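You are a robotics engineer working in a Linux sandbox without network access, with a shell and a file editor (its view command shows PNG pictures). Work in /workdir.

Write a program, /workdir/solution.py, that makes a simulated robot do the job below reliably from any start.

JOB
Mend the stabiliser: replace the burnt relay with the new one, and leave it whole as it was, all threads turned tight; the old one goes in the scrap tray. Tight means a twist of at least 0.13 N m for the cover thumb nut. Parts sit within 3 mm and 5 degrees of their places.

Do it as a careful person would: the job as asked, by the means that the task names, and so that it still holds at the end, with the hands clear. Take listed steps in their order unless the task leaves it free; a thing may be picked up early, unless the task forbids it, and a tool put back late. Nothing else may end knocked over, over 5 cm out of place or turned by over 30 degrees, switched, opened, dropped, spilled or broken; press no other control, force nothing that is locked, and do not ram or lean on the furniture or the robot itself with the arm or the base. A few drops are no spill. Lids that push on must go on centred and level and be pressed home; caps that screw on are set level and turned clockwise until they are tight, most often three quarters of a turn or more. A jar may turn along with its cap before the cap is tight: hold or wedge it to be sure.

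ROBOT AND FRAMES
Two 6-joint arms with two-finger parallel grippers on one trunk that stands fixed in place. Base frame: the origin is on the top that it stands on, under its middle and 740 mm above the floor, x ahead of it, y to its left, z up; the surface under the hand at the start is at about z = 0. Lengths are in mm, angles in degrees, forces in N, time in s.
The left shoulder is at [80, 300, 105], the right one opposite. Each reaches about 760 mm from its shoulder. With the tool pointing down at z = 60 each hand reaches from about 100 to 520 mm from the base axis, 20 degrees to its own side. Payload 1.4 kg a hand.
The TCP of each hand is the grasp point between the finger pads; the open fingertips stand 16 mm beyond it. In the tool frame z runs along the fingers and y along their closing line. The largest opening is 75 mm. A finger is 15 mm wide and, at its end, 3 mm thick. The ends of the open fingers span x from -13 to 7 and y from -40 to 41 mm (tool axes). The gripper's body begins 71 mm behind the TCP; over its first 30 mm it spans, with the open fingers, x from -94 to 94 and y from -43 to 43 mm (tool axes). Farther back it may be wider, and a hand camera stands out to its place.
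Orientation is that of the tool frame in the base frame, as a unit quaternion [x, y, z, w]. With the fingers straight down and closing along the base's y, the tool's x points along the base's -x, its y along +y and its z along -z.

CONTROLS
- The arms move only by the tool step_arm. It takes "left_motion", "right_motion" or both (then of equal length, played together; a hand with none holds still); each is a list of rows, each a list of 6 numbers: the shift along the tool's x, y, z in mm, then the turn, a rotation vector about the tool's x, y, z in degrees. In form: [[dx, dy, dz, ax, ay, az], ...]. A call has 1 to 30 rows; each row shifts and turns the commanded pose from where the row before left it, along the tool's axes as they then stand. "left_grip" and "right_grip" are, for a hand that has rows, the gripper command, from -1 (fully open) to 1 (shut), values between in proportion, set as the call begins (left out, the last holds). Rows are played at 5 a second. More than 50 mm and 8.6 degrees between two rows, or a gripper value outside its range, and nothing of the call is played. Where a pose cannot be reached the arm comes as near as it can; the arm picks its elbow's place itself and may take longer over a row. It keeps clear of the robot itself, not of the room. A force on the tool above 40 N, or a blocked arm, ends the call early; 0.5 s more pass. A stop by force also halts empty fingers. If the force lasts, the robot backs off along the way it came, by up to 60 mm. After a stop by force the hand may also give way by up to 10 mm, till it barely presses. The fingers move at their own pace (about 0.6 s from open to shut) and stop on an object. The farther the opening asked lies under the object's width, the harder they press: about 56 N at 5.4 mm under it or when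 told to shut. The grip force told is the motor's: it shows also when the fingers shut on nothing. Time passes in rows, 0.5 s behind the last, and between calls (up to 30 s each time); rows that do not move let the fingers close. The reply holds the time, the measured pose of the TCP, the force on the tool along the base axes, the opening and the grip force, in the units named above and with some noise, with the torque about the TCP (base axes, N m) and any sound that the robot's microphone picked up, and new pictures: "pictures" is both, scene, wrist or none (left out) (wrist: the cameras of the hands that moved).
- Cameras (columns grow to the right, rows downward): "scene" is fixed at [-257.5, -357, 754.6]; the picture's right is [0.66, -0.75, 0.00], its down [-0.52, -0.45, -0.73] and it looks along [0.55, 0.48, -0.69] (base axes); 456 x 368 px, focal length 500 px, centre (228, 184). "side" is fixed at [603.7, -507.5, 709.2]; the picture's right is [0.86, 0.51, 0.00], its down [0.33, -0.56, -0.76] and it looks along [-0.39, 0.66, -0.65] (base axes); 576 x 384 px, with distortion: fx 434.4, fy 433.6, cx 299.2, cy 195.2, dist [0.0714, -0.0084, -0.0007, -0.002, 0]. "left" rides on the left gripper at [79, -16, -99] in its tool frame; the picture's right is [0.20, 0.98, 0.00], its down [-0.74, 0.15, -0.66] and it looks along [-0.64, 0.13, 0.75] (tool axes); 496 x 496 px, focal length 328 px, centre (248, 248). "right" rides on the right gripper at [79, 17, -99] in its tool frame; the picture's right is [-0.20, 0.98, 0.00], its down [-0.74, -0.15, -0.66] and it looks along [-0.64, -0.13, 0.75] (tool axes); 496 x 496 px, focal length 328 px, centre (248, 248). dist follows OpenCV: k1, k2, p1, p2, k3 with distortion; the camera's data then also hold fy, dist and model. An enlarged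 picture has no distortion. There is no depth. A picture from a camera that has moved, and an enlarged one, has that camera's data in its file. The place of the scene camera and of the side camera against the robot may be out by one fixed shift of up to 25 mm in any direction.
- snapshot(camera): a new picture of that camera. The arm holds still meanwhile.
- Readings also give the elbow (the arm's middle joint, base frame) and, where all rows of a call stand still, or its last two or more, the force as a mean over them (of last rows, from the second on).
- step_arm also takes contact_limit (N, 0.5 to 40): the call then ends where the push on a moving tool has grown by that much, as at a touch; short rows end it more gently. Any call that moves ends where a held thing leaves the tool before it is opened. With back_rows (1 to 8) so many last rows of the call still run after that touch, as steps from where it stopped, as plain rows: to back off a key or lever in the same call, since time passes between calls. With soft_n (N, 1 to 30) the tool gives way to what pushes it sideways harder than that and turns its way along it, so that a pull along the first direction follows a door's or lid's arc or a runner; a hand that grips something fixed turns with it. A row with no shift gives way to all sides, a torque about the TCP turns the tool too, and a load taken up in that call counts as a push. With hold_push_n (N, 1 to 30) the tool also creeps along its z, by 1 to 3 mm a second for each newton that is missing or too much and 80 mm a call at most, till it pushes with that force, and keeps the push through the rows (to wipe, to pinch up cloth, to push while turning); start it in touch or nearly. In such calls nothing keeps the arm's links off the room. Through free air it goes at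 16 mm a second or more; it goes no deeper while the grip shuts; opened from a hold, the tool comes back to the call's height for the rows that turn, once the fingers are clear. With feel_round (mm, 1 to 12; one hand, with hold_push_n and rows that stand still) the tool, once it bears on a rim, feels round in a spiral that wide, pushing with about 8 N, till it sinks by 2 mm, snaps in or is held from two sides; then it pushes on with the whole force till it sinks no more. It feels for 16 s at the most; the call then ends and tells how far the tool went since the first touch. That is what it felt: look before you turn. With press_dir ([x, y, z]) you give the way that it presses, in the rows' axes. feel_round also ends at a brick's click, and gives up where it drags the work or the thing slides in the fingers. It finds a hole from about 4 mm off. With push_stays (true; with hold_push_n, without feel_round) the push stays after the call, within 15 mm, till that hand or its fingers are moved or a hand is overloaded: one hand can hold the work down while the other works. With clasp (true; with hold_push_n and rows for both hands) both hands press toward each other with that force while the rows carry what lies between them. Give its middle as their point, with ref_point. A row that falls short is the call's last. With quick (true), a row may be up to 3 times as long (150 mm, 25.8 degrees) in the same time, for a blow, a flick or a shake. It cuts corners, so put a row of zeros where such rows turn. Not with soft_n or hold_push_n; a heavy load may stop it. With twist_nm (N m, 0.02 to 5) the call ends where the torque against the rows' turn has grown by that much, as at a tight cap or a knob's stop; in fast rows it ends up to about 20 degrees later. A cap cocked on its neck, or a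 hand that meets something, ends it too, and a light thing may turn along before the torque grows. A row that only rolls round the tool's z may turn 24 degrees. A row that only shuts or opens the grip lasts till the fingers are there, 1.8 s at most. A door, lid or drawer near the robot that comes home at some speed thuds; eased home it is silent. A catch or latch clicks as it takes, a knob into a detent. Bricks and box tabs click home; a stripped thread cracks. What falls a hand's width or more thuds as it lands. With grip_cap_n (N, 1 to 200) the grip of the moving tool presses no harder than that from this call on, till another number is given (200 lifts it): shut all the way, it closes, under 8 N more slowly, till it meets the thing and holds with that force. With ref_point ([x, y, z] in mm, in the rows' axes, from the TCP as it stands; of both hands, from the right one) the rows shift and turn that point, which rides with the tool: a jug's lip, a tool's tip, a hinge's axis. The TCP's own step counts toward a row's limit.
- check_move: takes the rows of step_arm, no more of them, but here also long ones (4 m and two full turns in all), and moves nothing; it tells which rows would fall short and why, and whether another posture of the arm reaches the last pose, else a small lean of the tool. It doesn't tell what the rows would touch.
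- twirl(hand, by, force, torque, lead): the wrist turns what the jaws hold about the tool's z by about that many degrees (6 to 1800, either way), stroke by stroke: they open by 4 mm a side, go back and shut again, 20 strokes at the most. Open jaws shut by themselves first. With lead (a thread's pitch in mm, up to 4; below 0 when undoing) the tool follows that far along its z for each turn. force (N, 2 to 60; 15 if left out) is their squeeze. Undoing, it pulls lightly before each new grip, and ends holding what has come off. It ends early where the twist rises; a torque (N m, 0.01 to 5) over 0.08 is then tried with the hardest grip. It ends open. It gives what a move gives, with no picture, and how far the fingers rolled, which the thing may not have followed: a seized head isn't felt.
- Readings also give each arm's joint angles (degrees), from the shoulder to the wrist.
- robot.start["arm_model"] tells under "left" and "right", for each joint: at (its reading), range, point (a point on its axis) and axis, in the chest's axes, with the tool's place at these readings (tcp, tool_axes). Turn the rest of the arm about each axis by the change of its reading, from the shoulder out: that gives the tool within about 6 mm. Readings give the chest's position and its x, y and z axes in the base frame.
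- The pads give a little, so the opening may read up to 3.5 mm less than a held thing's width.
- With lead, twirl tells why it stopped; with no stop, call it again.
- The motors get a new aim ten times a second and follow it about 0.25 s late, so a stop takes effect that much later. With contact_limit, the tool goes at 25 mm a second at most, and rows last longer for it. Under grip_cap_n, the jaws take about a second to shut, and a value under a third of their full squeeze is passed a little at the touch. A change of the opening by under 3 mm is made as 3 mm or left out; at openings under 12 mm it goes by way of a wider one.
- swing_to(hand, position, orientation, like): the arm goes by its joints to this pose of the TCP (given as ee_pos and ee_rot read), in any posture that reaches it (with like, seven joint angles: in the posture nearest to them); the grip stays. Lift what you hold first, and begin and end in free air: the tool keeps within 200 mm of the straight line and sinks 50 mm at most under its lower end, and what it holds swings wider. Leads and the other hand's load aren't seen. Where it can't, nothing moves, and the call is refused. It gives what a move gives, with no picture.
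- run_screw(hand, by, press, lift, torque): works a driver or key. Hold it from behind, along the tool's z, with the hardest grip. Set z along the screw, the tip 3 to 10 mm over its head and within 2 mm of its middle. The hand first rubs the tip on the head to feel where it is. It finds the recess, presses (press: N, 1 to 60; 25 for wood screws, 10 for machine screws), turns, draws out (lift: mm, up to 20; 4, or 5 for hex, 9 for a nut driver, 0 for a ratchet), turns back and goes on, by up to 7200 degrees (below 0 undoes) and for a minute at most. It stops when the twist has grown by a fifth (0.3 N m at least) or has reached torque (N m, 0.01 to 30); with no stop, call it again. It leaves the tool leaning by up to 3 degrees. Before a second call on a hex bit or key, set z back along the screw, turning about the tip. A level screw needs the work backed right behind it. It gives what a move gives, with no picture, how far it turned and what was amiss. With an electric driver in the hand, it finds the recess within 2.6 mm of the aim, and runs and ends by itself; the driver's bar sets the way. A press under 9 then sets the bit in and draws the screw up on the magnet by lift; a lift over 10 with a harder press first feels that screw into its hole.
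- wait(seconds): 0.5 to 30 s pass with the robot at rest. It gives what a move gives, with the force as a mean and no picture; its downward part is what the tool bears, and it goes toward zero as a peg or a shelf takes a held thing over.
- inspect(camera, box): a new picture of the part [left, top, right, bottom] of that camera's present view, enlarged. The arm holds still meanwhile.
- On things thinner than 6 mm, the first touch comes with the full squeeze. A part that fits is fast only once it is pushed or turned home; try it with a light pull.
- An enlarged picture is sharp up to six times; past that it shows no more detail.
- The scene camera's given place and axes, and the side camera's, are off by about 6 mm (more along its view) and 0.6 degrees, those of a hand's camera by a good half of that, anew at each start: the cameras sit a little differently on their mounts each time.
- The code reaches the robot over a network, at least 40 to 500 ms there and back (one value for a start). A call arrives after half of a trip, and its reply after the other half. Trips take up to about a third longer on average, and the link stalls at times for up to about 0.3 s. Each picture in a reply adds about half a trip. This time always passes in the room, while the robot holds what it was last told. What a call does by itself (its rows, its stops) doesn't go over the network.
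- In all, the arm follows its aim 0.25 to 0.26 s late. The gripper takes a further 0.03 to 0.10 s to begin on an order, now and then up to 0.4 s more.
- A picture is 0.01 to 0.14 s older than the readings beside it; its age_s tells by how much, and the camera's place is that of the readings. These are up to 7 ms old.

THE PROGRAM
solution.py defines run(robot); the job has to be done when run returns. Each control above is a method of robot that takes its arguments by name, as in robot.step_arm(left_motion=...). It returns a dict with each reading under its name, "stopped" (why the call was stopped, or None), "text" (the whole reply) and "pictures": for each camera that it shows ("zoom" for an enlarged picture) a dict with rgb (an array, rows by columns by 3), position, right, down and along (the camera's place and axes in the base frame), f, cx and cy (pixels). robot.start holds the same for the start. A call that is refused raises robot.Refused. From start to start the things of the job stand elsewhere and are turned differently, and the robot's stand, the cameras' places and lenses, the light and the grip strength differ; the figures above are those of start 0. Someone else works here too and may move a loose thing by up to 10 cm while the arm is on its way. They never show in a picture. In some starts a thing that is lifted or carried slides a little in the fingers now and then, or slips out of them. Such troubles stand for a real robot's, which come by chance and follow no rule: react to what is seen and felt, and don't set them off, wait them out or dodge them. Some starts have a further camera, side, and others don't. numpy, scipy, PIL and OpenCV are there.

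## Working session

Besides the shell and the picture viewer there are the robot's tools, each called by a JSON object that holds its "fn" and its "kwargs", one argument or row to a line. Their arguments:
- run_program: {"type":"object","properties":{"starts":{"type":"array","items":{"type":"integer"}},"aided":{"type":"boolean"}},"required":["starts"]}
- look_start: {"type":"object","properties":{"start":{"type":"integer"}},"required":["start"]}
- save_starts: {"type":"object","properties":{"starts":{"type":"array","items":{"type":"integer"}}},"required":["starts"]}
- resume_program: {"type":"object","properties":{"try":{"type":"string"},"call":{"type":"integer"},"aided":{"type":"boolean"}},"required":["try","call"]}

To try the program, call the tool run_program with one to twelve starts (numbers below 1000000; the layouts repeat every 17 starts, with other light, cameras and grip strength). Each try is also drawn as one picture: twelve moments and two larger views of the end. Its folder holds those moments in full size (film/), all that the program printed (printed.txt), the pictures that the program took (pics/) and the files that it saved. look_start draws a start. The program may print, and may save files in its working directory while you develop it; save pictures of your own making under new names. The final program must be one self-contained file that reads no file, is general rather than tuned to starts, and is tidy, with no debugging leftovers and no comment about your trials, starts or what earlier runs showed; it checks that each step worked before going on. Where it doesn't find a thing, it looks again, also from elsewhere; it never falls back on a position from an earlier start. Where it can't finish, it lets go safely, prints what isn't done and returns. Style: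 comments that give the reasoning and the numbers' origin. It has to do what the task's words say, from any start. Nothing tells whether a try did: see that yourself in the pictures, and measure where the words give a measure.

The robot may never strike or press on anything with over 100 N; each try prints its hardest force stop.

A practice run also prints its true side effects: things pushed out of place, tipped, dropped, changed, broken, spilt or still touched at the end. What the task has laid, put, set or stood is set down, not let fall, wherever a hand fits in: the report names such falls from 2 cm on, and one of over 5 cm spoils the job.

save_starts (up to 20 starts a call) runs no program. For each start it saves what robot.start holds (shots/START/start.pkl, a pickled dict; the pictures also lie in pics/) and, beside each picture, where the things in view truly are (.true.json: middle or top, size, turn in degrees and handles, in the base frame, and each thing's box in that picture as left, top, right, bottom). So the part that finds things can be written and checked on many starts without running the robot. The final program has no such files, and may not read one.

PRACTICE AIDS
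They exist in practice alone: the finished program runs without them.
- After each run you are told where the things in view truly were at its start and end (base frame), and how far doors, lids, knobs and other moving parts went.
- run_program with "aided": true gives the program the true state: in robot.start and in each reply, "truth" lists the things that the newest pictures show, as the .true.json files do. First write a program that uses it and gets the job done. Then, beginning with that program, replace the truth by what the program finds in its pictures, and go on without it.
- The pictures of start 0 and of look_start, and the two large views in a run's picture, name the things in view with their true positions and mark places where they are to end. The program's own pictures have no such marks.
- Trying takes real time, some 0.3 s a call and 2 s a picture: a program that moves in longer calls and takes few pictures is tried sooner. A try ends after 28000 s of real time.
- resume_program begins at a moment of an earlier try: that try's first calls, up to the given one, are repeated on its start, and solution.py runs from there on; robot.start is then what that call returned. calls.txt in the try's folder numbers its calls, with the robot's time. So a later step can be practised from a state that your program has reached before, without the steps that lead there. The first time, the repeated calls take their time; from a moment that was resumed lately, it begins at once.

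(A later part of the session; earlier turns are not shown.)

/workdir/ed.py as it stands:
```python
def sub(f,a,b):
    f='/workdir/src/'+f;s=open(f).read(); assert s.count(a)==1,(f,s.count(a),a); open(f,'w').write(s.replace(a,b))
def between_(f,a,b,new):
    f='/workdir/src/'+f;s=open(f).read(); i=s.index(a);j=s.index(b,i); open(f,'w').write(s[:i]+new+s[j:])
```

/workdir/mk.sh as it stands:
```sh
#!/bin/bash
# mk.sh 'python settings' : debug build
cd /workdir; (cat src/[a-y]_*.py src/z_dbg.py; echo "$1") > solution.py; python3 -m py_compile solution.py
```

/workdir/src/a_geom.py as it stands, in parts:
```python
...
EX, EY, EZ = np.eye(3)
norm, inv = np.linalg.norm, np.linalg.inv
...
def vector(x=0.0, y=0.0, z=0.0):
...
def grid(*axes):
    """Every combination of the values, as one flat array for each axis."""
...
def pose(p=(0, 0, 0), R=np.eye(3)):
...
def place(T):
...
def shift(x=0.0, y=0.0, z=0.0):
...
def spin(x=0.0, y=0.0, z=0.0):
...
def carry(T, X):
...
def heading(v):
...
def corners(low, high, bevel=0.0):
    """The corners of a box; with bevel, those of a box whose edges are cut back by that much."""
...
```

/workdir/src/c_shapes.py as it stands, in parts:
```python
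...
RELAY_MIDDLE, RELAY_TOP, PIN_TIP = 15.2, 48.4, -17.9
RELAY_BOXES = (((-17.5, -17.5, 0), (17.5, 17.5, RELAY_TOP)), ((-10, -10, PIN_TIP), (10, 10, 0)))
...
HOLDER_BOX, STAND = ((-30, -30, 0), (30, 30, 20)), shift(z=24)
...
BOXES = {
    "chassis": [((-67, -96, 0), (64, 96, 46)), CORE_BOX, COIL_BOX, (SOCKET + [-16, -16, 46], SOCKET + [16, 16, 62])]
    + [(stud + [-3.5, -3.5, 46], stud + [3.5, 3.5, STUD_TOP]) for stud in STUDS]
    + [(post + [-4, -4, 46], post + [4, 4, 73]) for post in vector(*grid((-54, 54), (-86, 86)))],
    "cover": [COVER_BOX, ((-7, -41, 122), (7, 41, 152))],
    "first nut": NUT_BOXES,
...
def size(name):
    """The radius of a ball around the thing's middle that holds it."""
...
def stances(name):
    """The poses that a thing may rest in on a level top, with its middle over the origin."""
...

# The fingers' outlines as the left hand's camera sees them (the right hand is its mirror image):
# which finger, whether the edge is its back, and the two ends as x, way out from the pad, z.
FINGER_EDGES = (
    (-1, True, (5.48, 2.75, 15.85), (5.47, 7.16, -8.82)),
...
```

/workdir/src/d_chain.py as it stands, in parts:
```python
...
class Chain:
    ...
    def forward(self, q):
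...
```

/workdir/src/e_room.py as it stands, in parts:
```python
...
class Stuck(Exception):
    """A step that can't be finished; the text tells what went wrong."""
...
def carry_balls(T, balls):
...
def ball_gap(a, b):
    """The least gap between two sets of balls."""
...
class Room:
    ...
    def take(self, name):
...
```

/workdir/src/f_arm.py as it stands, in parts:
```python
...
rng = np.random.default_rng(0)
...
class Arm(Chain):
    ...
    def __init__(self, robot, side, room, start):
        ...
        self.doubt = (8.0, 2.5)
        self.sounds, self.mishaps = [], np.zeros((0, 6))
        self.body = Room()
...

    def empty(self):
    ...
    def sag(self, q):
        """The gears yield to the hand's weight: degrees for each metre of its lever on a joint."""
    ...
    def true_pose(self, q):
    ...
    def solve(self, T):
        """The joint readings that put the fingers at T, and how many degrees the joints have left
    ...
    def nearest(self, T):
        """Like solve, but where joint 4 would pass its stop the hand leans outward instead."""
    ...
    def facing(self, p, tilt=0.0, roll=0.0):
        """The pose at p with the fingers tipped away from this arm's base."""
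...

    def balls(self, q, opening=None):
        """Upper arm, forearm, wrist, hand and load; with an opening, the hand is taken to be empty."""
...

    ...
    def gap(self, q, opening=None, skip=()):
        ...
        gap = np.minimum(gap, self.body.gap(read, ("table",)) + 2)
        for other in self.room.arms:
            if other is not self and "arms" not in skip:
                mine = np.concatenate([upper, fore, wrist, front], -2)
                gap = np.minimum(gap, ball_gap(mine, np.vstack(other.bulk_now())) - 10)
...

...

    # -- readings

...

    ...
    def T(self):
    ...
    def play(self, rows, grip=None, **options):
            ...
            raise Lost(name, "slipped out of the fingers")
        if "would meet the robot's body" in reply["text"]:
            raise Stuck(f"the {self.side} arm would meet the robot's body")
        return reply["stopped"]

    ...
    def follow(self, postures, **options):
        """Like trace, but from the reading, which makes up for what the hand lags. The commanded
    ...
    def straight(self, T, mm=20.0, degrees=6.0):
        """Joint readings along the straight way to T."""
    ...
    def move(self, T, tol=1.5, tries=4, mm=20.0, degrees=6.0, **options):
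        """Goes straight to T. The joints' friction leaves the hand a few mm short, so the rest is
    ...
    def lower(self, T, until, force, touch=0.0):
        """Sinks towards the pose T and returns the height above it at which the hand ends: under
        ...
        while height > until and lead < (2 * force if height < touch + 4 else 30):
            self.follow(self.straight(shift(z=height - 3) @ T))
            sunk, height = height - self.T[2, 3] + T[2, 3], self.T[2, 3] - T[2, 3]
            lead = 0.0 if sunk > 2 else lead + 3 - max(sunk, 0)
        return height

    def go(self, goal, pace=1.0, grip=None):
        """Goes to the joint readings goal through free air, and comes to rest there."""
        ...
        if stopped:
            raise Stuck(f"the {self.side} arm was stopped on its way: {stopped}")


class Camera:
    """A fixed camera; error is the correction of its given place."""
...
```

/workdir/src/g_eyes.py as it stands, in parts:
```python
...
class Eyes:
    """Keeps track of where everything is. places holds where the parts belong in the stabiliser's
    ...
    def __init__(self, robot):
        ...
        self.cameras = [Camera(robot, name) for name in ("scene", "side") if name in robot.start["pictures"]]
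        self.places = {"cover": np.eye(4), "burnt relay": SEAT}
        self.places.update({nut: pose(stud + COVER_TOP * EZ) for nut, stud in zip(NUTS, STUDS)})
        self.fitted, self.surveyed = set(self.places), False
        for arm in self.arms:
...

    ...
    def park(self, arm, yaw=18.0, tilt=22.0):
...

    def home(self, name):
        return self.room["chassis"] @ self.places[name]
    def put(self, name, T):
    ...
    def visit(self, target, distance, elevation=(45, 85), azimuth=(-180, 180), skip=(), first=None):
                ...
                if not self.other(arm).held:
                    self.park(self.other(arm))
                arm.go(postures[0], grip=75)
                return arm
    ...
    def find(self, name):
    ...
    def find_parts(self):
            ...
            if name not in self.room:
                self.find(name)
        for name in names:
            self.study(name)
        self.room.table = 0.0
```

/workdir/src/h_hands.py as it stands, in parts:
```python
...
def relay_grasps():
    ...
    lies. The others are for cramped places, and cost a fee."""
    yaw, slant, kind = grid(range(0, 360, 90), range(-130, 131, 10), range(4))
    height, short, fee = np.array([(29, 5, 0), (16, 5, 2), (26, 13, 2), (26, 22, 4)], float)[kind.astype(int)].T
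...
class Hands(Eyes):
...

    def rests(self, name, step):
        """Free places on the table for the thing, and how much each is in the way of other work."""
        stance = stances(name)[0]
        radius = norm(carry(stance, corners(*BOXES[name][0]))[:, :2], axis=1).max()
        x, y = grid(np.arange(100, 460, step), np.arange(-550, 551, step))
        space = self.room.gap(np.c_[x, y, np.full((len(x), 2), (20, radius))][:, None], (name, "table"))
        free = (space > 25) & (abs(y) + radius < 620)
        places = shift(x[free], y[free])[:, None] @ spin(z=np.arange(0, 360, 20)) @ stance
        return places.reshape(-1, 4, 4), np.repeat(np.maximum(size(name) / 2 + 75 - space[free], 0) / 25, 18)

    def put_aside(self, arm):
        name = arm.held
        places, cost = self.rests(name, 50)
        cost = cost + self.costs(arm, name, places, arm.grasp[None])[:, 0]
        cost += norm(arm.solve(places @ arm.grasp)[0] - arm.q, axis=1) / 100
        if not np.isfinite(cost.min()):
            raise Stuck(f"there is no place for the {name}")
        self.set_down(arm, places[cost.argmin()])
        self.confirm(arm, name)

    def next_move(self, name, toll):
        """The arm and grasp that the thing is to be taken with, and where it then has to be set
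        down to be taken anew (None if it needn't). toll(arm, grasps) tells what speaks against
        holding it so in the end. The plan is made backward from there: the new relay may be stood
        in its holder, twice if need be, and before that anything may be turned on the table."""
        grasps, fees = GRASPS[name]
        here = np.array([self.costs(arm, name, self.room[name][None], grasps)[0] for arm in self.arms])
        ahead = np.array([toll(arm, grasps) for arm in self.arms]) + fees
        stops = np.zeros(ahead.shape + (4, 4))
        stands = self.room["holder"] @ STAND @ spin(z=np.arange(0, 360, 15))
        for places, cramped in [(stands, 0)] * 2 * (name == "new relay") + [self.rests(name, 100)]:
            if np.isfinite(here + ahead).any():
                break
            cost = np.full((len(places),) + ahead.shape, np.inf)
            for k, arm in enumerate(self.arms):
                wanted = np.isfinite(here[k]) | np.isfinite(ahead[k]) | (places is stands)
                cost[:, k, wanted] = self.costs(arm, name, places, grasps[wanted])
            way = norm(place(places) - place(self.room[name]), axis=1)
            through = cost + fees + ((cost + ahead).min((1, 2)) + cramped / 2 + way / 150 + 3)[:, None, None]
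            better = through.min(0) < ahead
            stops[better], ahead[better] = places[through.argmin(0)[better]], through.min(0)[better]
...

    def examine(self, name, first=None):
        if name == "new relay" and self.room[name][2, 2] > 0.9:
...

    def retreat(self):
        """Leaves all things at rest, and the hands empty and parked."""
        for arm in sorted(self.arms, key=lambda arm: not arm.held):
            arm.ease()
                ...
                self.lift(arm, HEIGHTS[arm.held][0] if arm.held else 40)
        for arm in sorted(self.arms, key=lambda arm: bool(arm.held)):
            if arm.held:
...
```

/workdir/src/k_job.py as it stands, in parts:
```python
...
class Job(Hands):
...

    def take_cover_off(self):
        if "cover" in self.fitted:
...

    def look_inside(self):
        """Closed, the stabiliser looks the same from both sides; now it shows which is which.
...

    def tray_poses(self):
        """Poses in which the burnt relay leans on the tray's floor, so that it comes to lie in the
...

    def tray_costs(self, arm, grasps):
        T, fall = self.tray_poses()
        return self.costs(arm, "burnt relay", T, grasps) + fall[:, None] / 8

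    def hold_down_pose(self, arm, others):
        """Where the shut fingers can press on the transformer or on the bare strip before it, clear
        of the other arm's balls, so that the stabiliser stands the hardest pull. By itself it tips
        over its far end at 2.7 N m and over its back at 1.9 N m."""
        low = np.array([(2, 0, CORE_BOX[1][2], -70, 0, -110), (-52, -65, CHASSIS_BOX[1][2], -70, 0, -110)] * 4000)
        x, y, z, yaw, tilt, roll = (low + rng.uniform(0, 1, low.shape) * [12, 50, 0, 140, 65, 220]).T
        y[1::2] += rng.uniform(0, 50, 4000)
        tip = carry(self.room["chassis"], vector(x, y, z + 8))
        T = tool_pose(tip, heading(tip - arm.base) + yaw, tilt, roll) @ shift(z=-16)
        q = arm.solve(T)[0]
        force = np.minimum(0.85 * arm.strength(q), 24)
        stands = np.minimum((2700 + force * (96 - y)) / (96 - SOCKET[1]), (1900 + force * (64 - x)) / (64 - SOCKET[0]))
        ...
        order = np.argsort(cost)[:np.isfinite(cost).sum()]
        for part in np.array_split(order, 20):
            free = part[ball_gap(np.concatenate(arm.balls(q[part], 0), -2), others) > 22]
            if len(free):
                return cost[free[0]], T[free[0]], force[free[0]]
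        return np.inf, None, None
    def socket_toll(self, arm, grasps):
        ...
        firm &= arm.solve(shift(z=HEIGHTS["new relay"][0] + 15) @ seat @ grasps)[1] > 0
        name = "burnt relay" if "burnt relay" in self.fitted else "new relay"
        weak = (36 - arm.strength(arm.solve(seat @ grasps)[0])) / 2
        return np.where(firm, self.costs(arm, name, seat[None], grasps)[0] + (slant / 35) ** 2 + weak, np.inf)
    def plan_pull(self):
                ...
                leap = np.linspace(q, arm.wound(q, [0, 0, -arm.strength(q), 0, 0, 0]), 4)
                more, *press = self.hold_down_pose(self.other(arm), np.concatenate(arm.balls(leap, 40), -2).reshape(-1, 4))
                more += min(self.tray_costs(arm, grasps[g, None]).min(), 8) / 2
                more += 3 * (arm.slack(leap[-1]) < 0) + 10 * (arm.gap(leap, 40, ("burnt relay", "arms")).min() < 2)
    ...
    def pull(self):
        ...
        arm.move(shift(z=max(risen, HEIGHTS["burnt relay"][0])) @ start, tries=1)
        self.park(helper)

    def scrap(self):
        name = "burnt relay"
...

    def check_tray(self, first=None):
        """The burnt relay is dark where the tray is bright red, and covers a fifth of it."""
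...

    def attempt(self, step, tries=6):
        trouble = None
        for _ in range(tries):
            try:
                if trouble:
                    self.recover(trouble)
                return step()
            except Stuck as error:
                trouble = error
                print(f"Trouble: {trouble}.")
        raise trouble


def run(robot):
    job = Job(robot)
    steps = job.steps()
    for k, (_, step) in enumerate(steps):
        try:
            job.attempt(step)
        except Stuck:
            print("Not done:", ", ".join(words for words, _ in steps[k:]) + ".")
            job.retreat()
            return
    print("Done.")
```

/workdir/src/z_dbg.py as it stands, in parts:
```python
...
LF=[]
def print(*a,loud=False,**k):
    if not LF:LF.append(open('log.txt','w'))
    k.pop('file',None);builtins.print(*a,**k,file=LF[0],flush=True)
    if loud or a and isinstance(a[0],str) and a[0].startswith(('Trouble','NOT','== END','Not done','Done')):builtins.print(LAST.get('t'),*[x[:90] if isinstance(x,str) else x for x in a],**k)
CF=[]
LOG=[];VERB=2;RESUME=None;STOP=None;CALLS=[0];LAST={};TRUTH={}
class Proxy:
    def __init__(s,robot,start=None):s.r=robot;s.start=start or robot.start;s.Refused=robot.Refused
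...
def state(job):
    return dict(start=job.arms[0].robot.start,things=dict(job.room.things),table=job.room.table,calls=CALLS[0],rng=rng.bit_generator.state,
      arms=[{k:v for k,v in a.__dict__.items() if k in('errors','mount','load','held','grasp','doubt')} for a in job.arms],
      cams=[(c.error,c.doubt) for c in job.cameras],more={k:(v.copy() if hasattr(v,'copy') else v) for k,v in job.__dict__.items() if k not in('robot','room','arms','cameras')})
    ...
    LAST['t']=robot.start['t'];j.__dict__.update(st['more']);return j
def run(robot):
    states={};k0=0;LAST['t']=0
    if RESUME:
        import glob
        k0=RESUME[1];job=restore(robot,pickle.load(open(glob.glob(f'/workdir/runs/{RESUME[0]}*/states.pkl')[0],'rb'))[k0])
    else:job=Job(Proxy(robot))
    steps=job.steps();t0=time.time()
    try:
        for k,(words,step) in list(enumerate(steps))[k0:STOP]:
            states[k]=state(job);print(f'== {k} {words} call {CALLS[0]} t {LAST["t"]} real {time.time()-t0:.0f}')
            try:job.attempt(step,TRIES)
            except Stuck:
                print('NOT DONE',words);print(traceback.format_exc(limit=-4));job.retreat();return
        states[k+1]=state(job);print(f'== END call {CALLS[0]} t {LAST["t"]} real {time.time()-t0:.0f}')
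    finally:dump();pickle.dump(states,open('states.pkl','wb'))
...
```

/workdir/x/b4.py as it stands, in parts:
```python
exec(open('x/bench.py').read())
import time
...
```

```bash
cd /workdir; cp -r src old/src_039; cat > /tmp/p.py <<'EOF'
exec(open('/workdir/ed.py').read())
between_('f_arm.py','    def balls(self, q, opening=None):','    # -- readings','''    def balls(self, q, opening=None, read=False):
        """Upper arm, forearm, wrist, hand and load; with an opening, the hand is taken to be empty.
        With read, they are where the robot believes them to be, which may be 30 mm off."""
        links = self.links(q) if read else [self.stand @ link for link in self.links(q + self.zero + self.sag(q))]
        front = (self.hand(self.opening), self.load) if opening is None else (self.hand(opening), self.load[:0])
        return [carry_balls(links[j], balls) for j, balls in self.bulk] + [
            carry_balls(links[5] @ self.tool, balls) for balls in front]

    def bulk_now(self):
        return self.balls(self.q)

    def others(self, skip):
        return [arm for arm in self.room.arms if arm is not self and "arms" not in skip]

    def own_gap(self, q, opening=None, skip=()):
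        """How near the robot believes the hand to be to its body and to the other hand. It refuses
        to go on somewhere between 25 and -10 mm, for its shapes differ from these."""
        hand = carry_balls(self.forward(q), self.hand(self.opening if opening is None else opening))
        gap = self.body.gap(hand, ("table",))
        for other in self.others(skip):
            gap = np.minimum(gap, ball_gap(hand, other.balls(other.q, read=True)[3]) - 5)
        return gap

    def gap(self, q, opening=None, skip=()):
        """How near the arm and its load come to the things, to the other arm and to the arm itself.
        The links' shapes are known only roughly, so they count as 12 mm nearer."""
        upper, fore, wrist, hand, load = self.balls(q, opening)
        front = np.concatenate([hand, load], -2)
        links = np.minimum(self.room.gap(np.concatenate([fore, wrist], -2), skip),
                           self.room.gap(upper, (*skip, self.side)))
        gaps = [self.room.gap(front, skip), ball_gap(front, upper), links - 12, self.own_gap(q, opening, skip)]
        for other in self.others(skip):
            gaps.append(ball_gap(np.concatenate([upper, fore, wrist, front], -2), np.vstack(other.bulk_now())) - 10)
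        return np.min(gaps, 0)

    def cost(self, T, opening, skip=()):
        """What speaks against working at the poses T and coming down to them from 40 mm above:
        infinite where that can't be done, else the larger the nearer to end stops and things."""
        q, slack = self.solve(T)
        cost, skip = np.full(len(T), np.inf), (*skip, "arms")
        ok = np.flatnonzero(slack > 6)
        for part in np.array_split(ok, len(ok) // 2000 + 1):
            gap = self.gap(q[part], opening, skip) if len(part) else np.zeros(0)
            part, gap = part[gap > 1], gap[gap > 1]
            if len(part):
                above = shift(z=40) @ T[part]
                high = self.nearest(above)
                fine = (norm(place(self.true_pose(high)) - place(above), axis=-1) < 3) & (self.gap(high, opening, skip) > 1)
                near = np.maximum(30 - self.own_gap(q[part], opening, skip), 0) / 3
                # Where something went wrong before, another posture is tried if there is one.
                again = 8 * np.exp(-(norm(q[part, None] - self.mishaps, axis=-1) / 30) ** 2).sum(-1)
                cost[part] = np.where(fine, 6 / slack[part] + 2 / gap + near + again, np.inf)
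        return cost

    def free(self, a, b, margin):
        """Whether the joints can go straight from a to b. Beside an obstacle the margin starts at
        what is there and grows with the distance."""
        way = np.linspace(a, b, int(np.clip(abs(b - a).max() / 2.5, 4, 50)) + 1)
        gap, points = self.gap(way), place(self.forward(way))
        run = np.cumsum(norm(np.diff(points, axis=0, prepend=points[:1]), axis=-1), 0)
        need = np.minimum(gap[0] + 0.15 * run, gap[-1] + 0.15 * (run[-1] - run)) - 1.5
        return (gap >= np.minimum(need, margin)).all(0)

    def branches(self, ways, reach, turning, margin):
        """Some of these ways, each made longer by a free move. Most of them draw the hand up and in."""
        n, ways = 60, [ways[k] for k in rng.integers(len(ways), size=60)]
        q = np.array([way[-1] for way in ways])
        step = spin(z=self.signs[0] * q[:, 0]) @ pose(reach * rng.uniform([-110, -50, -10], [40, 50, 170], (n, 3)))
        via = self.nearest(pose(place(step)) @ self.true_pose(q))
        via[::2] += rng.normal(size=(n // 2, 6)) * [12 * reach, 0, 0, turning, turning, 1.5 * turning]
        good = np.flatnonzero((self.gap(via) > np.minimum(self.gap(q) + 3, margin)) & (self.slack(via) > 0))
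        good = good[self.free(q[good], via[good], margin)] if len(good) else good
        return [np.vstack([ways[k], via[k]]) for k in good]

    def route(self, goal):
        """Postures that lead to the goal. If the direct way isn't free, ways branch out from both
        ends until two can be joined. They keep 14 mm off everything, or else 7 mm."""
        def length(way):
            return norm(np.diff(way, axis=0) * [1, 1, 1, 0.6, 0.6, 0.3], axis=1).sum()

        for margin in (14.0, 7.0):
            trees = [self.q[None]], [goal[None]]
            for reach, turning in (0.4, 0), (1, 0), (1, 8), (0.4, 15), (2, 25), (0.7, 15), (1, 25), (2, 40):
                ways = [np.vstack([a, b[::-1]]) for a in trees[0][-50:] for b in trees[1][-50:]]
                ways.sort(key=length)
                for way in ways[:10] + ways[10::max(1, len(ways) // 25)]:
                    if all(self.free(a, b, margin) for a, b in zip(way, way[1:])):
                        return way[1:]
                for tree in trees:
                    tree += self.branches(tree, reach, turning, margin)
        raise Stuck(f"the {self.side} arm found no free way")

''')
sub('f_arm.py','''        for other in self.room.arms:
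            if other is not self and "arms" not in skip:
                good &= ball_gap''','''        for other in self.others(skip):
            good &= ball_gap''')
sub('f_arm.py','''        if "would meet the robot's body" in reply["text"]:
            raise Stuck(f"the {self.side} arm would meet the robot's body")
''','''        self.balked = "would meet the robot's body" in reply["text"]
''')
sub('f_arm.py','''            self.follow(self.straight(shift(z=height - 3) @ T))
''','''            self.follow(self.straight(shift(z=height - 3) @ T))
            if self.balked:
                raise Stuck(f"the {self.side} arm would meet the robot's body")
''')
sub('f_arm.py','''            raise Stuck(f"the {self.side} arm was stopped on its way: {stopped}")
''','''            raise Stuck(f"the {self.side} arm was stopped on its way: {stopped}")
        if abs(self.q - goal).max() > 12:
            raise Stuck(f"the {self.side} arm didn't get where it was sent")
''')
sub('f_arm.py','self.sounds, self.mishaps = [], np.zeros((0, 6))','self.sounds, self.balked, self.mishaps = [], False, np.zeros((0, 6))')
EOF
python3 /tmp/p.py
```

```text
(no output)
```

```bash
cd /workdir; cat > /tmp/p.py <<'EOF'
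exec(open('/workdir/ed.py').read())
between_('f_arm.py','        def length(way):','    # -- readings','''        def length(pair):
            return norm(np.diff(np.vstack([pair[0], pair[1][::-1]]), axis=0) * [1, 1, 1, 0.6, 0.6, 0.3], axis=1).sum()

        for margin in (14.0, 7.0):
            trees = [self.q[None]], [goal[None]]
            for reach, turning in (0.4, 0), (1, 0), (1, 8), (0.4, 15), (2, 25), (0.7, 15), (1, 25), (2, 40), (1, 15):
                pairs = sorted(((a, b) for a in trees[0][-70:] for b in trees[1][-70:]), key=length)
                for a, b in pairs[:10] + pairs[10::max(1, len(pairs) // 25)]:
                    if self.free(a[-1], b[-1], margin):
                        return np.vstack([a[1:], b[::-1]])
                for tree in trees:
                    tree += self.branches(tree, reach, turning, margin)
        raise Stuck(f"the {self.side} arm found no free way")

''')
sub('c_shapes.py','''

# The fingers' outlines''','''

def layings(name):
    """Ways to lay a thing down so that it ends in its first stance, as poses in its own axes, and
    how far it sinks when let go. A relay may lie on any face. Held from one end, it can't be laid
    flat; it is leant on the other end, 33 mm from its middle, and sinks on its side."""
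    if "relay" not in name:
        return np.eye(4)[None], np.zeros(1)
    lean, face = grid((0, 15, -15, 30, -30, 45, -45, 60), range(0, 360, 90))
    end = np.where(lean < 0, 33, -33)
    T = shift(y=end) @ spin(x=lean - 90) @ spin(z=face) @ shift(z=-RELAY_MIDDLE - end)
    T = shift(z=-carry(T, np.vstack([corners(*box) for box in RELAY_BOXES]))[..., 2].min(-1)) @ T
    return inv(stances(name)[0]) @ T, abs(carry(T, RELAY_MIDDLE * EZ)[:, 2] - 17.5)


# The fingers' outlines''')
between_('h_hands.py','    def rests(self, name, step):','    def examine(','''    def rests(self, name, step):
        """Free places on the table for the thing, and how much each is in the way of other work.
        The cover has few places to go to, so the other things leave one of them free."""
        stance = stances(name)[0]
        radius = norm(carry(stance, corners(*BOXES[name][0]))[:, :2], axis=1).max()
        x, y = grid(np.arange(100, 501, step), np.arange(-500, 501, step))
        space = self.room.gap(np.c_[x, y, np.full((len(x), 2), (20, radius))][:, None], (name, "table"))
        if name != "cover" and "cover" in self.fitted:
            space = np.minimum(space, norm(vector(x, y) - self.spared, axis=1) - radius - size("cover"))
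        free = space > 25
        places = shift(x[free], y[free])[:, None] @ spin(z=np.arange(0, 360, 20)) @ stance
        return places.reshape(-1, 4, 4), np.repeat(np.maximum(size(name) / 2 + 75 - space[free], 0) / 25, 18)

    def stands(self):
        return self.room["holder"] @ STAND @ spin(z=np.arange(0, 360, 15))

    def put_aside(self, arm):
        """Sets what the hand holds on the table, or the new relay in its holder."""
        name = arm.held
        rests, cramped = self.rests(name, 50)
        ways, falls = layings(name)
        places, cost = (rests[:, None] @ ways).reshape(-1, 4, 4), np.add.outer(cramped, falls / 4).ravel()
        if name == "new relay":
            places, cost = np.concatenate([places, self.stands()]), np.r_[cost, np.full(24, -1)]
        cost += self.costs(arm, name, places, arm.grasp[None])[:, 0]
        cost += norm(arm.solve(places @ arm.grasp)[0] - arm.q, axis=1) / 100
        if not np.isfinite(cost.min()):
            raise Stuck(f"there is no place for the {name}")
        self.leave(arm, places[cost.argmin()])

    def leave(self, arm, goal):
        """Leaves what the hand holds at that pose, and sees how it has come to rest."""
        name = arm.held
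        if name == "new relay" and goal[2, 2] > 0.99:
            self.stand_up(arm, inv(self.room["holder"]) @ goal)
        else:
            self.set_down(arm, goal)
        if "relay" in name:
            self.examine(name, arm)
        else:
            self.confirm(arm, name)

    def cost_table(self, name, places, wanted):
        """The costs by place, arm and grasp, for the grasps that are wanted of each arm."""
        cost = np.full((len(places),) + wanted.shape, np.inf)
        for k, arm in enumerate(self.arms):
            cost[:, k, wanted[k]] = self.costs(arm, name, places, GRASPS[name][0][wanted[k]])
        return cost

    def next_move(self, name, toll):
        """The arm and grasp that the thing is to be taken with, and where it then has to be set
        down to be taken anew (None if it needn't). toll(arm, grasps) tells what speaks against
        holding it so in the end. The plan is made backward from there: the new relay may be stood
        in its holder, twice if need be, and before that anything may be turned on the table."""
        grasps, fees = GRASPS[name]
        ahead = np.array([toll(arm, grasps) for arm in self.arms]) + fees
        every = np.ones(ahead.shape, bool)
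        here, stops = self.cost_table(name, self.room[name][None], every)[0], np.zeros(ahead.shape + (4, 4))

        def stop_at(places, cost, wanted):
            through = self.cost_table(name, places, wanted) + fees + cost[:, None, None] + 3
            better = through.min(0, initial=np.inf) < ahead
            if better.any():
                stops[better], ahead[better] = places[through.argmin(0)[better]], through.min(0)[better]

        def onward(places):
            return (self.cost_table(name, places, np.isfinite(ahead)) + ahead).min((1, 2))

        for _ in range(2 * (name == "new relay")):
            if (here + ahead).min() > 15:
                stop_at(self.stands(), onward(self.stands()), every)
        if (here + ahead).min() > 15:
            rests, cramped = self.rests(name, 100)
            rest = onward(rests) + cramped / 2 + norm(place(rests) - place(self.room[name]), axis=1) / 150
            rests, rest = rests[np.isfinite(rest)], rest[np.isfinite(rest)]
            for way, fall in zip(*layings(name)):
                if fall < 1 or (here + ahead).min() > 25:
                    stop_at(rests @ way, rest + fall / 4, np.isfinite(here))
        k, g = np.unravel_index((here + ahead).argmin(), here.shape)
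        if not np.isfinite(here + ahead)[k, g]:
            raise Stuck(f"no hand can take the {name} to its place")
        return self.arms[k], grasps[g], stops[k, g] if stops[k, g].any() else None

    def fetch(self, name, toll):
        """Returns the arm that holds the thing, free of everything, in a grasp that toll allows."""
        for _ in range(6):
            arm, grasp, stop = self.next_move(name, toll)
            self.pick(arm, name, grasp)
            height = HEIGHTS[name][0] if name in self.fitted else 40
            self.fitted.discard(name)
            self.lift(arm, height)
            if stop is None:
                return arm
            self.leave(arm, stop)
        raise Stuck(f"the {name} can't be got into the right grasp")

    def empty_hands(self):
        for arm in self.arms:
            if arm.held:
                self.put_aside(arm)

''')
between_('h_hands.py','    def retreat(self):','        for arm in sorted(self.arms, key=lambda arm: not','''    def retreat(self):
        """Takes the hands out of the work and parks them. They keep what they have lifted."""
''')
s=open('/workdir/src/h_hands.py').read()
i=s.index('        for arm in sorted(self.arms, key=lambda arm: bool(arm.held)):')
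open('/workdir/src/h_hands.py','w').write(s[:i]+'''        self.park_both(self.arms[0])
''')
sub('h_hands.py','range(-130, 131, 10), range(4))','range(-180, 180, 10), range(4))')
sub('g_eyes.py','''    def home(self, name):''','''    def park_both(self, first):
        """Where one arm bars the other's way, it has to go first."""
        try:
            self.park(first)
        except Stuck:
            self.park(self.other(first))
            self.park(first)
        self.park(self.other(first))

    def home(self, name):''')
EOF
python3 /tmp/p.py; tail -22 src/h_hands.py
```

```text
        else:
            self.study(name, first)

    def stand_up(self, arm, local):
        name, goal = arm.held, self.insert(arm, "holder", local)
        arm.lower(goal @ arm.grasp, -3, 4, 3)
        self.let_go(arm)
        self.room.put(name, settled(name, self.room["holder"] @ local, self.room[name]))
        self.lift(arm)

    def retreat(self):
        """Takes the hands out of the work and parks them. They keep what they have lifted."""
        for arm in sorted(self.arms, key=lambda arm: not arm.held):
            arm.ease()
            if arm.held in self.fitted:
                self.let_go(arm)
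            elif not arm.held and arm.opening > 3:
                arm.rest(3, grip=max(arm.opening + 10, 38))
        for arm in self.arms:
            if arm.gap(arm.q) < 20:
                self.lift(arm, HEIGHTS[arm.held][0] if arm.held else 40)
        self.park_both(self.arms[0])
```

```bash
cd /workdir; cat > /tmp/p.py <<'EOF'
exec(open('/workdir/ed.py').read())
sub('g_eyes.py','self.fitted, self.surveyed = set(self.places), False','self.fitted, self.surveyed, self.spared = set(self.places), False, np.zeros(3)')
between_('k_job.py','    def take_cover_off(self):','    def look_inside','''    def cover_rests(self, arm, grasps):
        """Places on the table, and what speaks against taking the cover off to each in each grasp."""
        places, cramped = self.rests("cover", 50)
        return places, self.costs(arm, "cover", places, grasps) + cramped[:, None] + self.cover_toll(arm, grasps)

    def spare_a_place(self):
        (places, left), (_, right) = (self.cover_rests(arm, GRASPS["cover"][0]) for arm in self.arms)
        if len(places):
            self.spared = place(places[np.minimum(left, right).min(1).argmin()]) * [1, 1, 0]

    def take_cover_off(self):
        if "cover" in self.fitted:
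            self.put_aside(self.fetch("cover", lambda *hand: self.cover_rests(*hand)[1].min(0, initial=np.inf)))

''')
sub('k_job.py','''        self.park(self.other(arm))
        arm.go(arm.nearest(arm.facing(centre + 28''','''        self.spare_a_place()
        self.park(self.other(arm))
        arm.go(arm.nearest(arm.facing(centre + 28''')
between_('k_job.py','    def tray_poses(self):','    def hold_down_pose','''    def tray_costs(self, arm, grasps):
        """Poses that leave the burnt relay lying in the middle of the tray's floor, and what speaks
        against each in each grasp."""
        ways, falls = layings("burnt relay")
        T = self.room["tray"] @ shift(z=4) @ spin(z=np.arange(0, 360, 15)[:, None]) @ stances("burnt relay")[0] @ ways
        T = T.reshape(-1, 4, 4)
        return T, self.costs(arm, "burnt relay", T, grasps) + np.tile(falls, 24)[:, None] / 8

    def tray_pose(self, arm):
        poses, cost = self.tray_costs(arm, arm.grasp[None])
        if not np.isfinite(cost.min()):
            raise Stuck(f"the {arm.side} hand doesn't reach into the tray")
        return poses[cost.argmin()]

''')
sub('k_job.py','''    def hold_down_pose(self, arm, others):
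        """Where the shut fingers can press on the transformer or on the bare strip before it, clear
        of the other arm's balls, so that''','''    def hold_down_pose(self, arm, leap):
        """Where the shut fingers can press on the transformer or on the bare strip before it, clear
        of the other arm's postures, so that''')
sub('k_job.py','''        for part in np.array_split(order, 20):
            free = part[ball_gap(np.concatenate(arm.balls(q[part], 0), -2), others) > 22]
            if len(free):
''','''        for free in np.array_split(order, 20):
            for read in (False, True):
                others = np.concatenate(self.other(arm).balls(leap, 40, read), -2).reshape(-1, 4)
                free = free[ball_gap(np.concatenate(arm.balls(q[free], 0, read), -2), others) > 22] if len(free) else free
            if len(free):
''')
sub('k_job.py','self.hold_down_pose(self.other(arm), np.concatenate(arm.balls(leap, 40), -2).reshape(-1, 4))','self.hold_down_pose(self.other(arm), leap)')
sub('k_job.py','min(self.tray_costs(arm, grasps[g, None]).min(), 8) / 2','min(self.tray_costs(arm, grasps[g, None])[1].min(), 12) / 2')
sub('k_job.py','''        self.park(helper)

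    def scrap''','''        self.park_both(helper)

    def scrap''')
between_('k_job.py','''        name = "burnt relay"
        arm = self.fetch''','    def check_tray','''        arm = max(self.arms, key=lambda arm: bool(arm.held))
        if not arm.held or self.tray_costs(arm, arm.grasp[None])[1].min() > 15:
            self.empty_hands()
            arm = self.fetch("burnt relay", lambda *hand: self.tray_costs(*hand)[1].min(0))
        self.carry_over(arm, self.tray_pose(arm), 60)
        self.confirm(arm, "tray", 5, 5)
        self.set_down(arm, self.tray_pose(arm))
        self.check_tray(arm)

''')
sub('k_job.py','''            self.find(name)
            self.study(name)
''','''            self.find(name)
            self.study(name)
        # The burnt relay can go on to the tray; anything else is taken anew.
        if "burnt relay" in self.room:
            self.empty_hands()
''')
between_('k_job.py','    def attempt(self','def run(robot)','''    def attempt(self, step, tries=6):
        """Whether the step could be done. Whatever stops it, the hands draw back and begin anew."""
        trouble = None
        for _ in range(tries):
            try:
                if trouble:
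                    self.recover(trouble)
                step()
                return True
            except Exception as error:
                trouble = error
                print(f"Trouble: {trouble}.")
        return False

    def give_up(self):
        """Sets down what the hands hold; where they find no place for it, on what is under them."""
        if not self.attempt(lambda: (self.retreat(), self.empty_hands(), self.retreat()), 2):
            for arm in self.arms:
                if arm.held:
                    self.attempt(lambda: (arm.lower(shift(z=-400) @ arm.T, 0, 4, 400), self.let_go(arm)), 1)
            self.attempt(self.retreat, 1)


''')
s=open('/workdir/src/k_job.py').read()
i=s.index('def run(robot)')
open('/workdir/src/k_job.py','w').write(s[:i]+'''def run(robot):
    job = Job(robot)
    steps = job.steps()
    for k, (_, step) in enumerate(steps):
        if not job.attempt(step):
            job.give_up()
            print("Not done:", ", ".join(words for words, _ in steps[k:]) + ".")
            return
    print("Done.")
''')
sub('z_dbg.py','''            try:job.attempt(step,TRIES)
            except Stuck:
                print('NOT DONE',words);print(traceback.format_exc(limit=-4));job.retreat();return
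''','''            if not job.attempt(step,TRIES):
                print('NOT DONE',words);job.give_up();return
''')
sub('z_dbg.py','''    k.pop('file',None);''','''    k.pop('file',None)
    if a and isinstance(a[0],str) and a[0].startswith('Trouble'):
        e=sys.exc_info()[1];a=(a[0]+' @'+'/'.join(f.name for f in traceback.extract_tb(e.__traceback__)[1:])[-70:],)
        if not isinstance(e,Stuck):builtins.print(traceback.format_exc(limit=-3));builtins.print(traceback.format_exc(),file=LF[0])
    ''')
sub('z_dbg.py','x[:90]','x[:130]')
sub('z_dbg.py','TRIES=3','TRIES=5')
sub('z_dbg.py',"'held','grasp','doubt')","'held','grasp','doubt','mishaps')")
EOF
python3 /tmp/p.py; ./mk.sh ''; cat > x/b5.py <<'EOF'
exec(open('x/bench.py').read())
import time,sys
from multiprocessing import Pool
def one(n):
    o=[f'L{n}'];t0=time.time()
    j,t=job_for(n,n+1,False)
    j.spare_a_place();o.append(f'spared {j.spared[:2]}')
    j,t=job_for(n,n+1)
    try:
        a,g,press,f=j.plan_pull();o.append(f'pull {a.side[0]} {gs(g)} f{f:.0f} tray {j.tray_costs(a,g[None])[1].min():.1f} ({time.time()-t0:.0f}s)')
    except Stuck as e:o.append(str(e))
    j.fitted.discard('burnt relay');j.room.take('burnt relay')
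    for _ in range(5):
        t0=time.time()
        try:a,g,stop=j.next_move('new relay',j.socket_toll)
        except Stuck as e:o.append(str(e));break
        q=a.solve(j.room['new relay']@g)[0]
        o.append(f'{a.side[0]} {gs(g)} own{a.own_gap(q,50,("arms",)):.0f} -> {None if stop is None else place(stop).round()} ({time.time()-t0:.0f}s)')
        if stop is None:break
        j.room.put('new relay',stop)
    return ' | '.join(o)
for r in Pool(8).map(one,range(17)):print(r)
EOF
nproc; OMP_NUM_THREADS=1 python3 -c "exec(open('x/b5.py').read())"
```

```text
2
L0 | spared [ 400. -500.] | pull r b30 [-2.  0. 33.] f21 tray 1.3 (35s) | l b90 [-0. -5. 29.] own188 -> [310. 388.  18.] (6s) | l b50 [-0. -4. 32.] own110 -> [223. 210.  24.] (1s) | l b20 [ 0.  2. 34.] own46 -> None (0s)
L1 | spared [ 350. -500.] | pull r b0 [ 0. -0. 34.] f24 tray 2.2 (35s) | r b100 [-0. -5. 28.] own29 -> [ 310. -388.   18.] (4s) | r b60 [-0. -4. 32.] own103 -> [173. 260.  24.] (2s) | l b30 [ 0.  3. 33.] own32 -> [173. 260.  24.] (1s) | l b20 [-2.  0. 34.] own31 -> None (0s)
L2 | spared [450. 350.] | pull r b10 [-0. -1. 34.] f16 tray 2.0 (21s) | l b60 [-0. -4. 32.] own32 -> [223. 110.  24.] (2s) | r b10 [-0. -1. 34.] own104 -> None (0s)
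L3 | spared [350. 500.] | pull r b10 [-1.  0. 34.] f24 tray 1.3 (35s) | l b50 [-0. -4. 32.] own100 -> [223. 210.  24.] (2s) | r b20 [-2.  0. 34.] own205 -> None (0s)
L4 | spared [ 400. -500.] | pull r b20 [-2.  0. 34.] f21 tray 1.8 (35s) | l b50 [-0. -4. 32.] own133 -> [223. 210.  24.] (2s) | l b20 [ 0.  2. 34.] own41 -> None (0s)
L5 | spared [400. 500.] | pull r b30 [-2.  0. 33.] f21 tray 1.3 (36s) | l b50 [-0. -4. 32.] own45 -> [223. 210.  24.] (1s) | r b30 [-2.  0. 33.] own191 -> None (0s)
L6 | spared [400. 500.] | pull r b10 [-0. -1. 34.] f15 tray 2.0 (24s) | l b130 [-0. -4. 26.] own3 -> [295. 286.  17.] (7s) | l b60 [-0. -4. 32.] own148 -> [223. 110.  24.] (2s) | r b10 [-0. -1. 34.] own113 -> None (0s)
L7 | spared [450. 450.] | pull r b0 [-0. -0. 34.] f17 tray 2.0 (24s) | l b100 [-0. -5. 28.] own32 -> [305. 286.  17.] (8s) | l b60 [-0. -4. 32.] own86 -> [223. 110.  24.] (2s) | r b10 [-0. -1. 34.] own104 -> None (0s)
L8 | spared [ 350. -500.] | pull r b10 [-1.  0. 34.] f23 tray 2.4 (35s) | r b40 [ -0. -14.  43.] own172 -> [173. 210.  24.] (3s) | r b50 [-0. -4. 32.] own129 -> [173. 210.  24.] (1s) | r b20 [-0. -2. 34.] own86 -> None (0s)
L9 | spared [500. 500.] | pull r b20 [-2.  0. 34.] f22 tray 1.8 (36s) | l b100 [-0. -5. 28.] own70 -> [395. 114.  18.] (6s) | r b60 [-0. -4. 32.] own322 -> [223. 210.  24.] (1s) | l b20 [-2.  0. 34.] own34 -> None (0s)
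L10 | spared [ 400. -450.] | pull r b20 [-2.  0. 34.] f24 tray 1.9 (33s) | l b100 [-0. -5. 28.] own44 -> [310. 388.  18.] (4s) | l b50 [-0. -4. 32.] own106 -> [173. 260.  24.] (1s) | l b10 [-1.  0. 34.] own12 -> None (0s)
L11 | spared [400. 450.] | pull r b10 [-0. -1. 34.] f14 tray 2.0 (36s) | l b50 [ -0. -10.  34.] own13 -> [223. 110.  24.] (2s) | r b10 [-0. -1. 34.] own100 -> None (0s)
L12 | spared [ 400. -500.] | pull r b20 [-2.  0. 34.] f21 tray 1.8 (37s) | l b110 [-0. -5. 27.] own40 -> [395.  14.  18.] (5s) | r b60 [-0. -4. 32.] own284 -> [223. 210.  24.] (0s) | l b20 [-2.  0. 34.] own33 -> None (0s)
L13 | spared [ 350. -500.] | pull r b0 [ 0. -0. 34.] f24 tray 1.9 (34s) | l b100 [-0. -5. 28.] own63 -> [213. 492.  18.] (3s) | l b50 [-0. -4. 32.] own95 -> [173. 260.  24.] (1s) | l b10 [-1.  0. 34.] own30 -> None (0s)
L14 | spared [ 400. -500.] | pull r b20 [-2.  0. 34.] f22 tray 1.8 (35s) | l b50 [-0. -4. 32.] own39 -> [223. 210.  24.] (1s) | r b30 [-2.  0. 33.] own190 -> None (0s)
L15 | spared [350. 500.] | pull r b20 [-2.  0. 34.] f23 tray 1.8 (35s) | l b60 [ -0. -11.  32.] own11 -> [223. 210.  24.] (2s) | l b0 [ 0. -0. 34.] own54 -> None (0s)
L16 | spared [450. 450.] | pull r b20 [-2.  0. 34.] f18 tray 1.9 (16s) | r b80 [ -0. -22.  30.] own83 -> [215. 203.  18.] (2s) | r b50 [-0. -4. 32.] own124 -> [107. 120.  24.] (0s) | r b0 [-0. -0. 34.] own50 -> None (0s)
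```

```bash
cd /workdir; cat > x/body5.py <<'EOF'
from dev import *
import pickle
rows=pickle.load(open('x/bodyrows.pkl','rb'));S=pickle.load(open('shots/0/start.pkl','rb'))
class R: start=S
e=Eyes(R);A={a.side:a for a in e.arms}
H=[(A[s],q,75) for s,h,q,_ in rows if h]+[(A[s],np.array(q,float),o) for s,q,o in [('right',[99,-27,151,63,128,-81],34),('left',[100,-39,158,23,105,18],50),('left',[99,-31,138,73,90,-81],50),('left',[64,-27,136,71,90,63],50),('left',[122,-21,138,74,106,-57],50),('left',[46,-12,134,74,75,44],50)]]
D={}
for a,q,o in H:
    up,fo,wr,ha,_=a.balls(q,o,True);best=(1e9,)
    for nm,b in dict(wrist=wr,tips=ha[[0,1,2,3,4,5,13,14,15,16,17,18]],fing=ha[[6,7,8,9,10,11,12,19,20,21,22,23,24,25]],rail=ha[26:35],motor=ha[35:36],cam=ha[36:]).items():
        for n in('mast','foot',a.side,'up'):
            g=ball_gap(b,up) if n=='up' else a.body.gap(b,[x for x in('mast','foot','left','right','table') if x!=n])
            k=min(range(len(b)),key=lambda i:a.body.gap(b[i:i+1],[x for x in('mast','foot','left','right','table') if x!=n])) if n!='up' else 0
            best=min(best,(float(g),nm,'base' if n==a.side else n,tuple((b[k,:3]-(a.base if n==a.side else 0)).round())))
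    D.setdefault(best[1:3],[]).append((best[0],best[3]))
for k in sorted(D,key=lambda k:k[::-1]):
    print(k,len(D[k]),np.percentile([x[0] for x in D[k]],[5,25,50,75,95]).round())
for k in D:
    if k[1]=='base':print(k,[(round(g),round(float(np.hypot(p[0],p[1]))),round(float(heading(np.array(p)))),round(p[2])) for g,p in sorted(D[k])[::max(1,len(D[k])//12)]])
EOF
python3 -c "exec(open('x/body5.py').read())"
```

```text
('cam', 'base') 81 [-17.  -7.  -2.   1.  24.]
('fing', 'base') 78 [-13.  -6.   3.  18.  35.]
('motor', 'base') 2 [-21. -21. -21. -20. -20.]
('rail', 'base') 53 [-16.  -8.   3.  17.  29.]
('tips', 'base') 19 [-11.  -3.  11.  26.  52.]
('wrist', 'base') 1 [26. 26. 26. 26. 26.]
('cam', 'foot') 8 [-23. -22. -14.  -8.  -4.]
('fing', 'foot') 41 [-19. -14.  -6.  -0.   5.]
('motor', 'foot') 1 [-14. -14. -14. -14. -14.]
('rail', 'foot') 21 [-19. -17.  -8.  -3.   3.]
('tips', 'foot') 8 [-4.  0.  4.  6. 10.]
('cam', 'mast') 17 [-17. -16. -12.  -6.  -1.]
('fing', 'mast') 5 [-4. -3.  4.  5.  6.]
('rail', 'mast') 6 [-10.  -9.  -8.  -5.   1.]
('cam', 'up') 34 [-12.  -6.  -2.   4.  16.]
('fing', 'base') [(-20, 76, 43, 65), (-12, 86, -43, 108), (-9, 87, -43, 113), (-6, 85, 43, 71), (-4, 83, -55, 80), (-1, 85, 29, 130), (1, 91, 139, 59), (5, 83, 16, 107), (11, 101, -127, 81), (14, 90, 7, 101), (20, 116, -42, 74), (26, 102, 106, 100), (33, 128, -52, 79)]
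('rail', 'base') [(-25, 69, 136, 127), (-14, 88, 46, 141), (-12, 77, -30, 143), (-9, 88, 128, 119), (-7, 97, 42, 122), (-3, 85, 22, 137), (1, 87, 17, 84), (4, 96, -59, 122), (8, 103, -32, 145), (11, 102, 24, 130), (17, 115, 57, 136), (24, 113, 65, 95), (28, 107, 85, 104), (47, 126, 94, 90)]
('cam', 'base') [(-29, 71, -40, 40), (-15, 74, 47, 145), (-10, 86, -32, 132), (-8, 76, -10, 115), (-6, 87, 129, 148), (-5, 77, -14, 147), (-3, 87, 63, 84), (-2, 58, -30, 158), (-1, 77, 59, 156), (0, 80, 93, 103), (1, 100, 137, 127), (6, 111, 41, 133), (18, 97, -124, 171), (35, 116, 66, 166)]
('tips', 'base') [(-19, 51, 36, 36), (-10, 52, -13, 39), (-10, 61, 128, 64), (-9, 66, -38, 54), (-4, 64, 28, 56), (-2, 60, -12, 21), (1, 84, 40, 48), (6, 70, -16, 20), (11, 72, 8, 64), (11, 95, -44, 55), (14, 88, 55, 36), (16, 103, 43, 77), (18, 87, 119, 56), (23, 110, -45, 28), (28, 102, -57, 44), (36, 103, 114, 36), (48, 109, -104, 39), (52, 111, -83, 21), (54, 113, 80, 36)]
('motor', 'base') [(-21, 100, 45, 141), (-20, 92, 31, 142)]
('wrist', 'base') [(26, 127, 107, 144)]
```

```bash
cd /workdir; cat > x/body6.py <<'EOF'
exec(open('x/body5.py').read().split('D={}')[0])
B=[]
for a,q,o in H:
    up,fo,wr,ha,_=a.balls(q,o,True)
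    g=[a.body.gap(ha,('left','right','table')),a.body.gap(ha,('mast','foot','table'))-15,ball_gap(ha,up)-5]
    if np.argmin(g)==1:
        b=ha.copy();b[:,:3]-=a.base;b[:,1]*=a.mirror;B.append((b,q,a,ball_gap(ha,up)))
print(len(B))
b=np.array([x[0] for x in B]);yaw=np.array([x[2].signs[0]*x[1][0]*x[2].mirror for x in B]);upg=np.array([x[3] for x in B])
def box(X,lo,hi,r=0):
    d=np.maximum(np.array(lo)-X,X-np.array(hi));return (norm(np.maximum(d,0),axis=-1)+np.minimum(d.max(-1),0)-b[...,3]-r).min(-1)
Xr=carry(spin(z=-yaw),b[...,:3])
def m1(x):return box(b[...,:3],(-x[0],-x[1],-99),(x[2],x[1],x[3]),x[4])
def m2(x):return np.minimum(m1(x),box(Xr,(-x[5],-x[6],x[7]),(x[8],x[6],x[9]),x[10]))
def m3(x):return np.minimum(m1(x),box(b[...,:3],(-x[5],-x[6],-99),(x[5],x[6],x[7]),x[10]))
for m in(m1,m2,m3):
  for x0 in ([30,70,30,110,20,20,20,70,30,110,20],[10,70,10,30,35,20,20,70,30,110,20],[10,60,10,90,35,10,20,110,30,110,30]):
    x0=np.array(x0,float)
    r=least_squares(lambda x:np.r_[m(x),(x-x0)/30],x0,loss='soft_l1',f_scale=4);print(m.__name__,r.x.round(),np.percentile(m(r.x),[2,5,25,50,75,90,97]).round(),m(r.x)[-6:].round(),round(r.cost))
EOF
python3 -c "exec(open('x/body6.py').read())"
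```

```text
252
m1 [-150.  -70. -144.   16.  236.   20.   20.   70.   30.  110.   20.] [-29. -22.  -7.   0.   5.  10.  14.] [-32.  -0.  -3.   7.  -4.   2.] 5408
m1 [-158.  -74. -151.   15.  244.   20.   20.   70.   30.  110.   20.] [-29. -22.  -7.   0.   5.  10.  14.] [-32.  -0.  -3.   7.  -4.   2.] 5397
m1 [-152.  -70. -145.   17.  237.   10.   20.  110.   30.  110.   30.] [-29. -22.  -7.   0.   5.  10.  14.] [-32.  -0.  -3.   7.  -4.   2.] 5400
m2 [ -2.  74.   8.  38.  38.  20. -90. 105. -65. 105. 161.] [-16. -10.  -3.   0.   3.   6.   8.] [-11.  -3.   3.   4.   2.   1.] 2111
m2 [  4.  84.  15.  38.  28.  20. -63.  61. -42. 111. 127.] [-13.  -9.  -3.   0.   3.   6.   8.] [-7.  0.  4.  5.  4.  2.] 2098
m2 [  4.  84.  15.  38.  27.  10. -65. 105. -47. 101. 133.] [-14.  -9.  -3.   0.   3.   6.   8.] [-7.  0.  4.  5.  4.  2.] 2060
m3 [-150.  -70. -144.   16.  236.   20.   20.   70.   30.  110.   20.] [-29. -22.  -7.   0.   5.  10.  14.] [-32.  -0.  -3.   7.  -4.   2.] 5408
m3 [  4.  82.  14.  38.  30.   7.   0. 113.  30. 110.  56.] [-13. -11.  -4.   0.   4.   7.  10.] [-8. -1.  4.  5.  4.  2.] 2454
m3 [-26.  39. -19.  34.  78. 182.  21. 155.  30. 110. -36.] [-20. -15.  -4.   0.   4.  10.  23.] [-22.  -7.   2.   3.  -2.  -1.] 4584
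```

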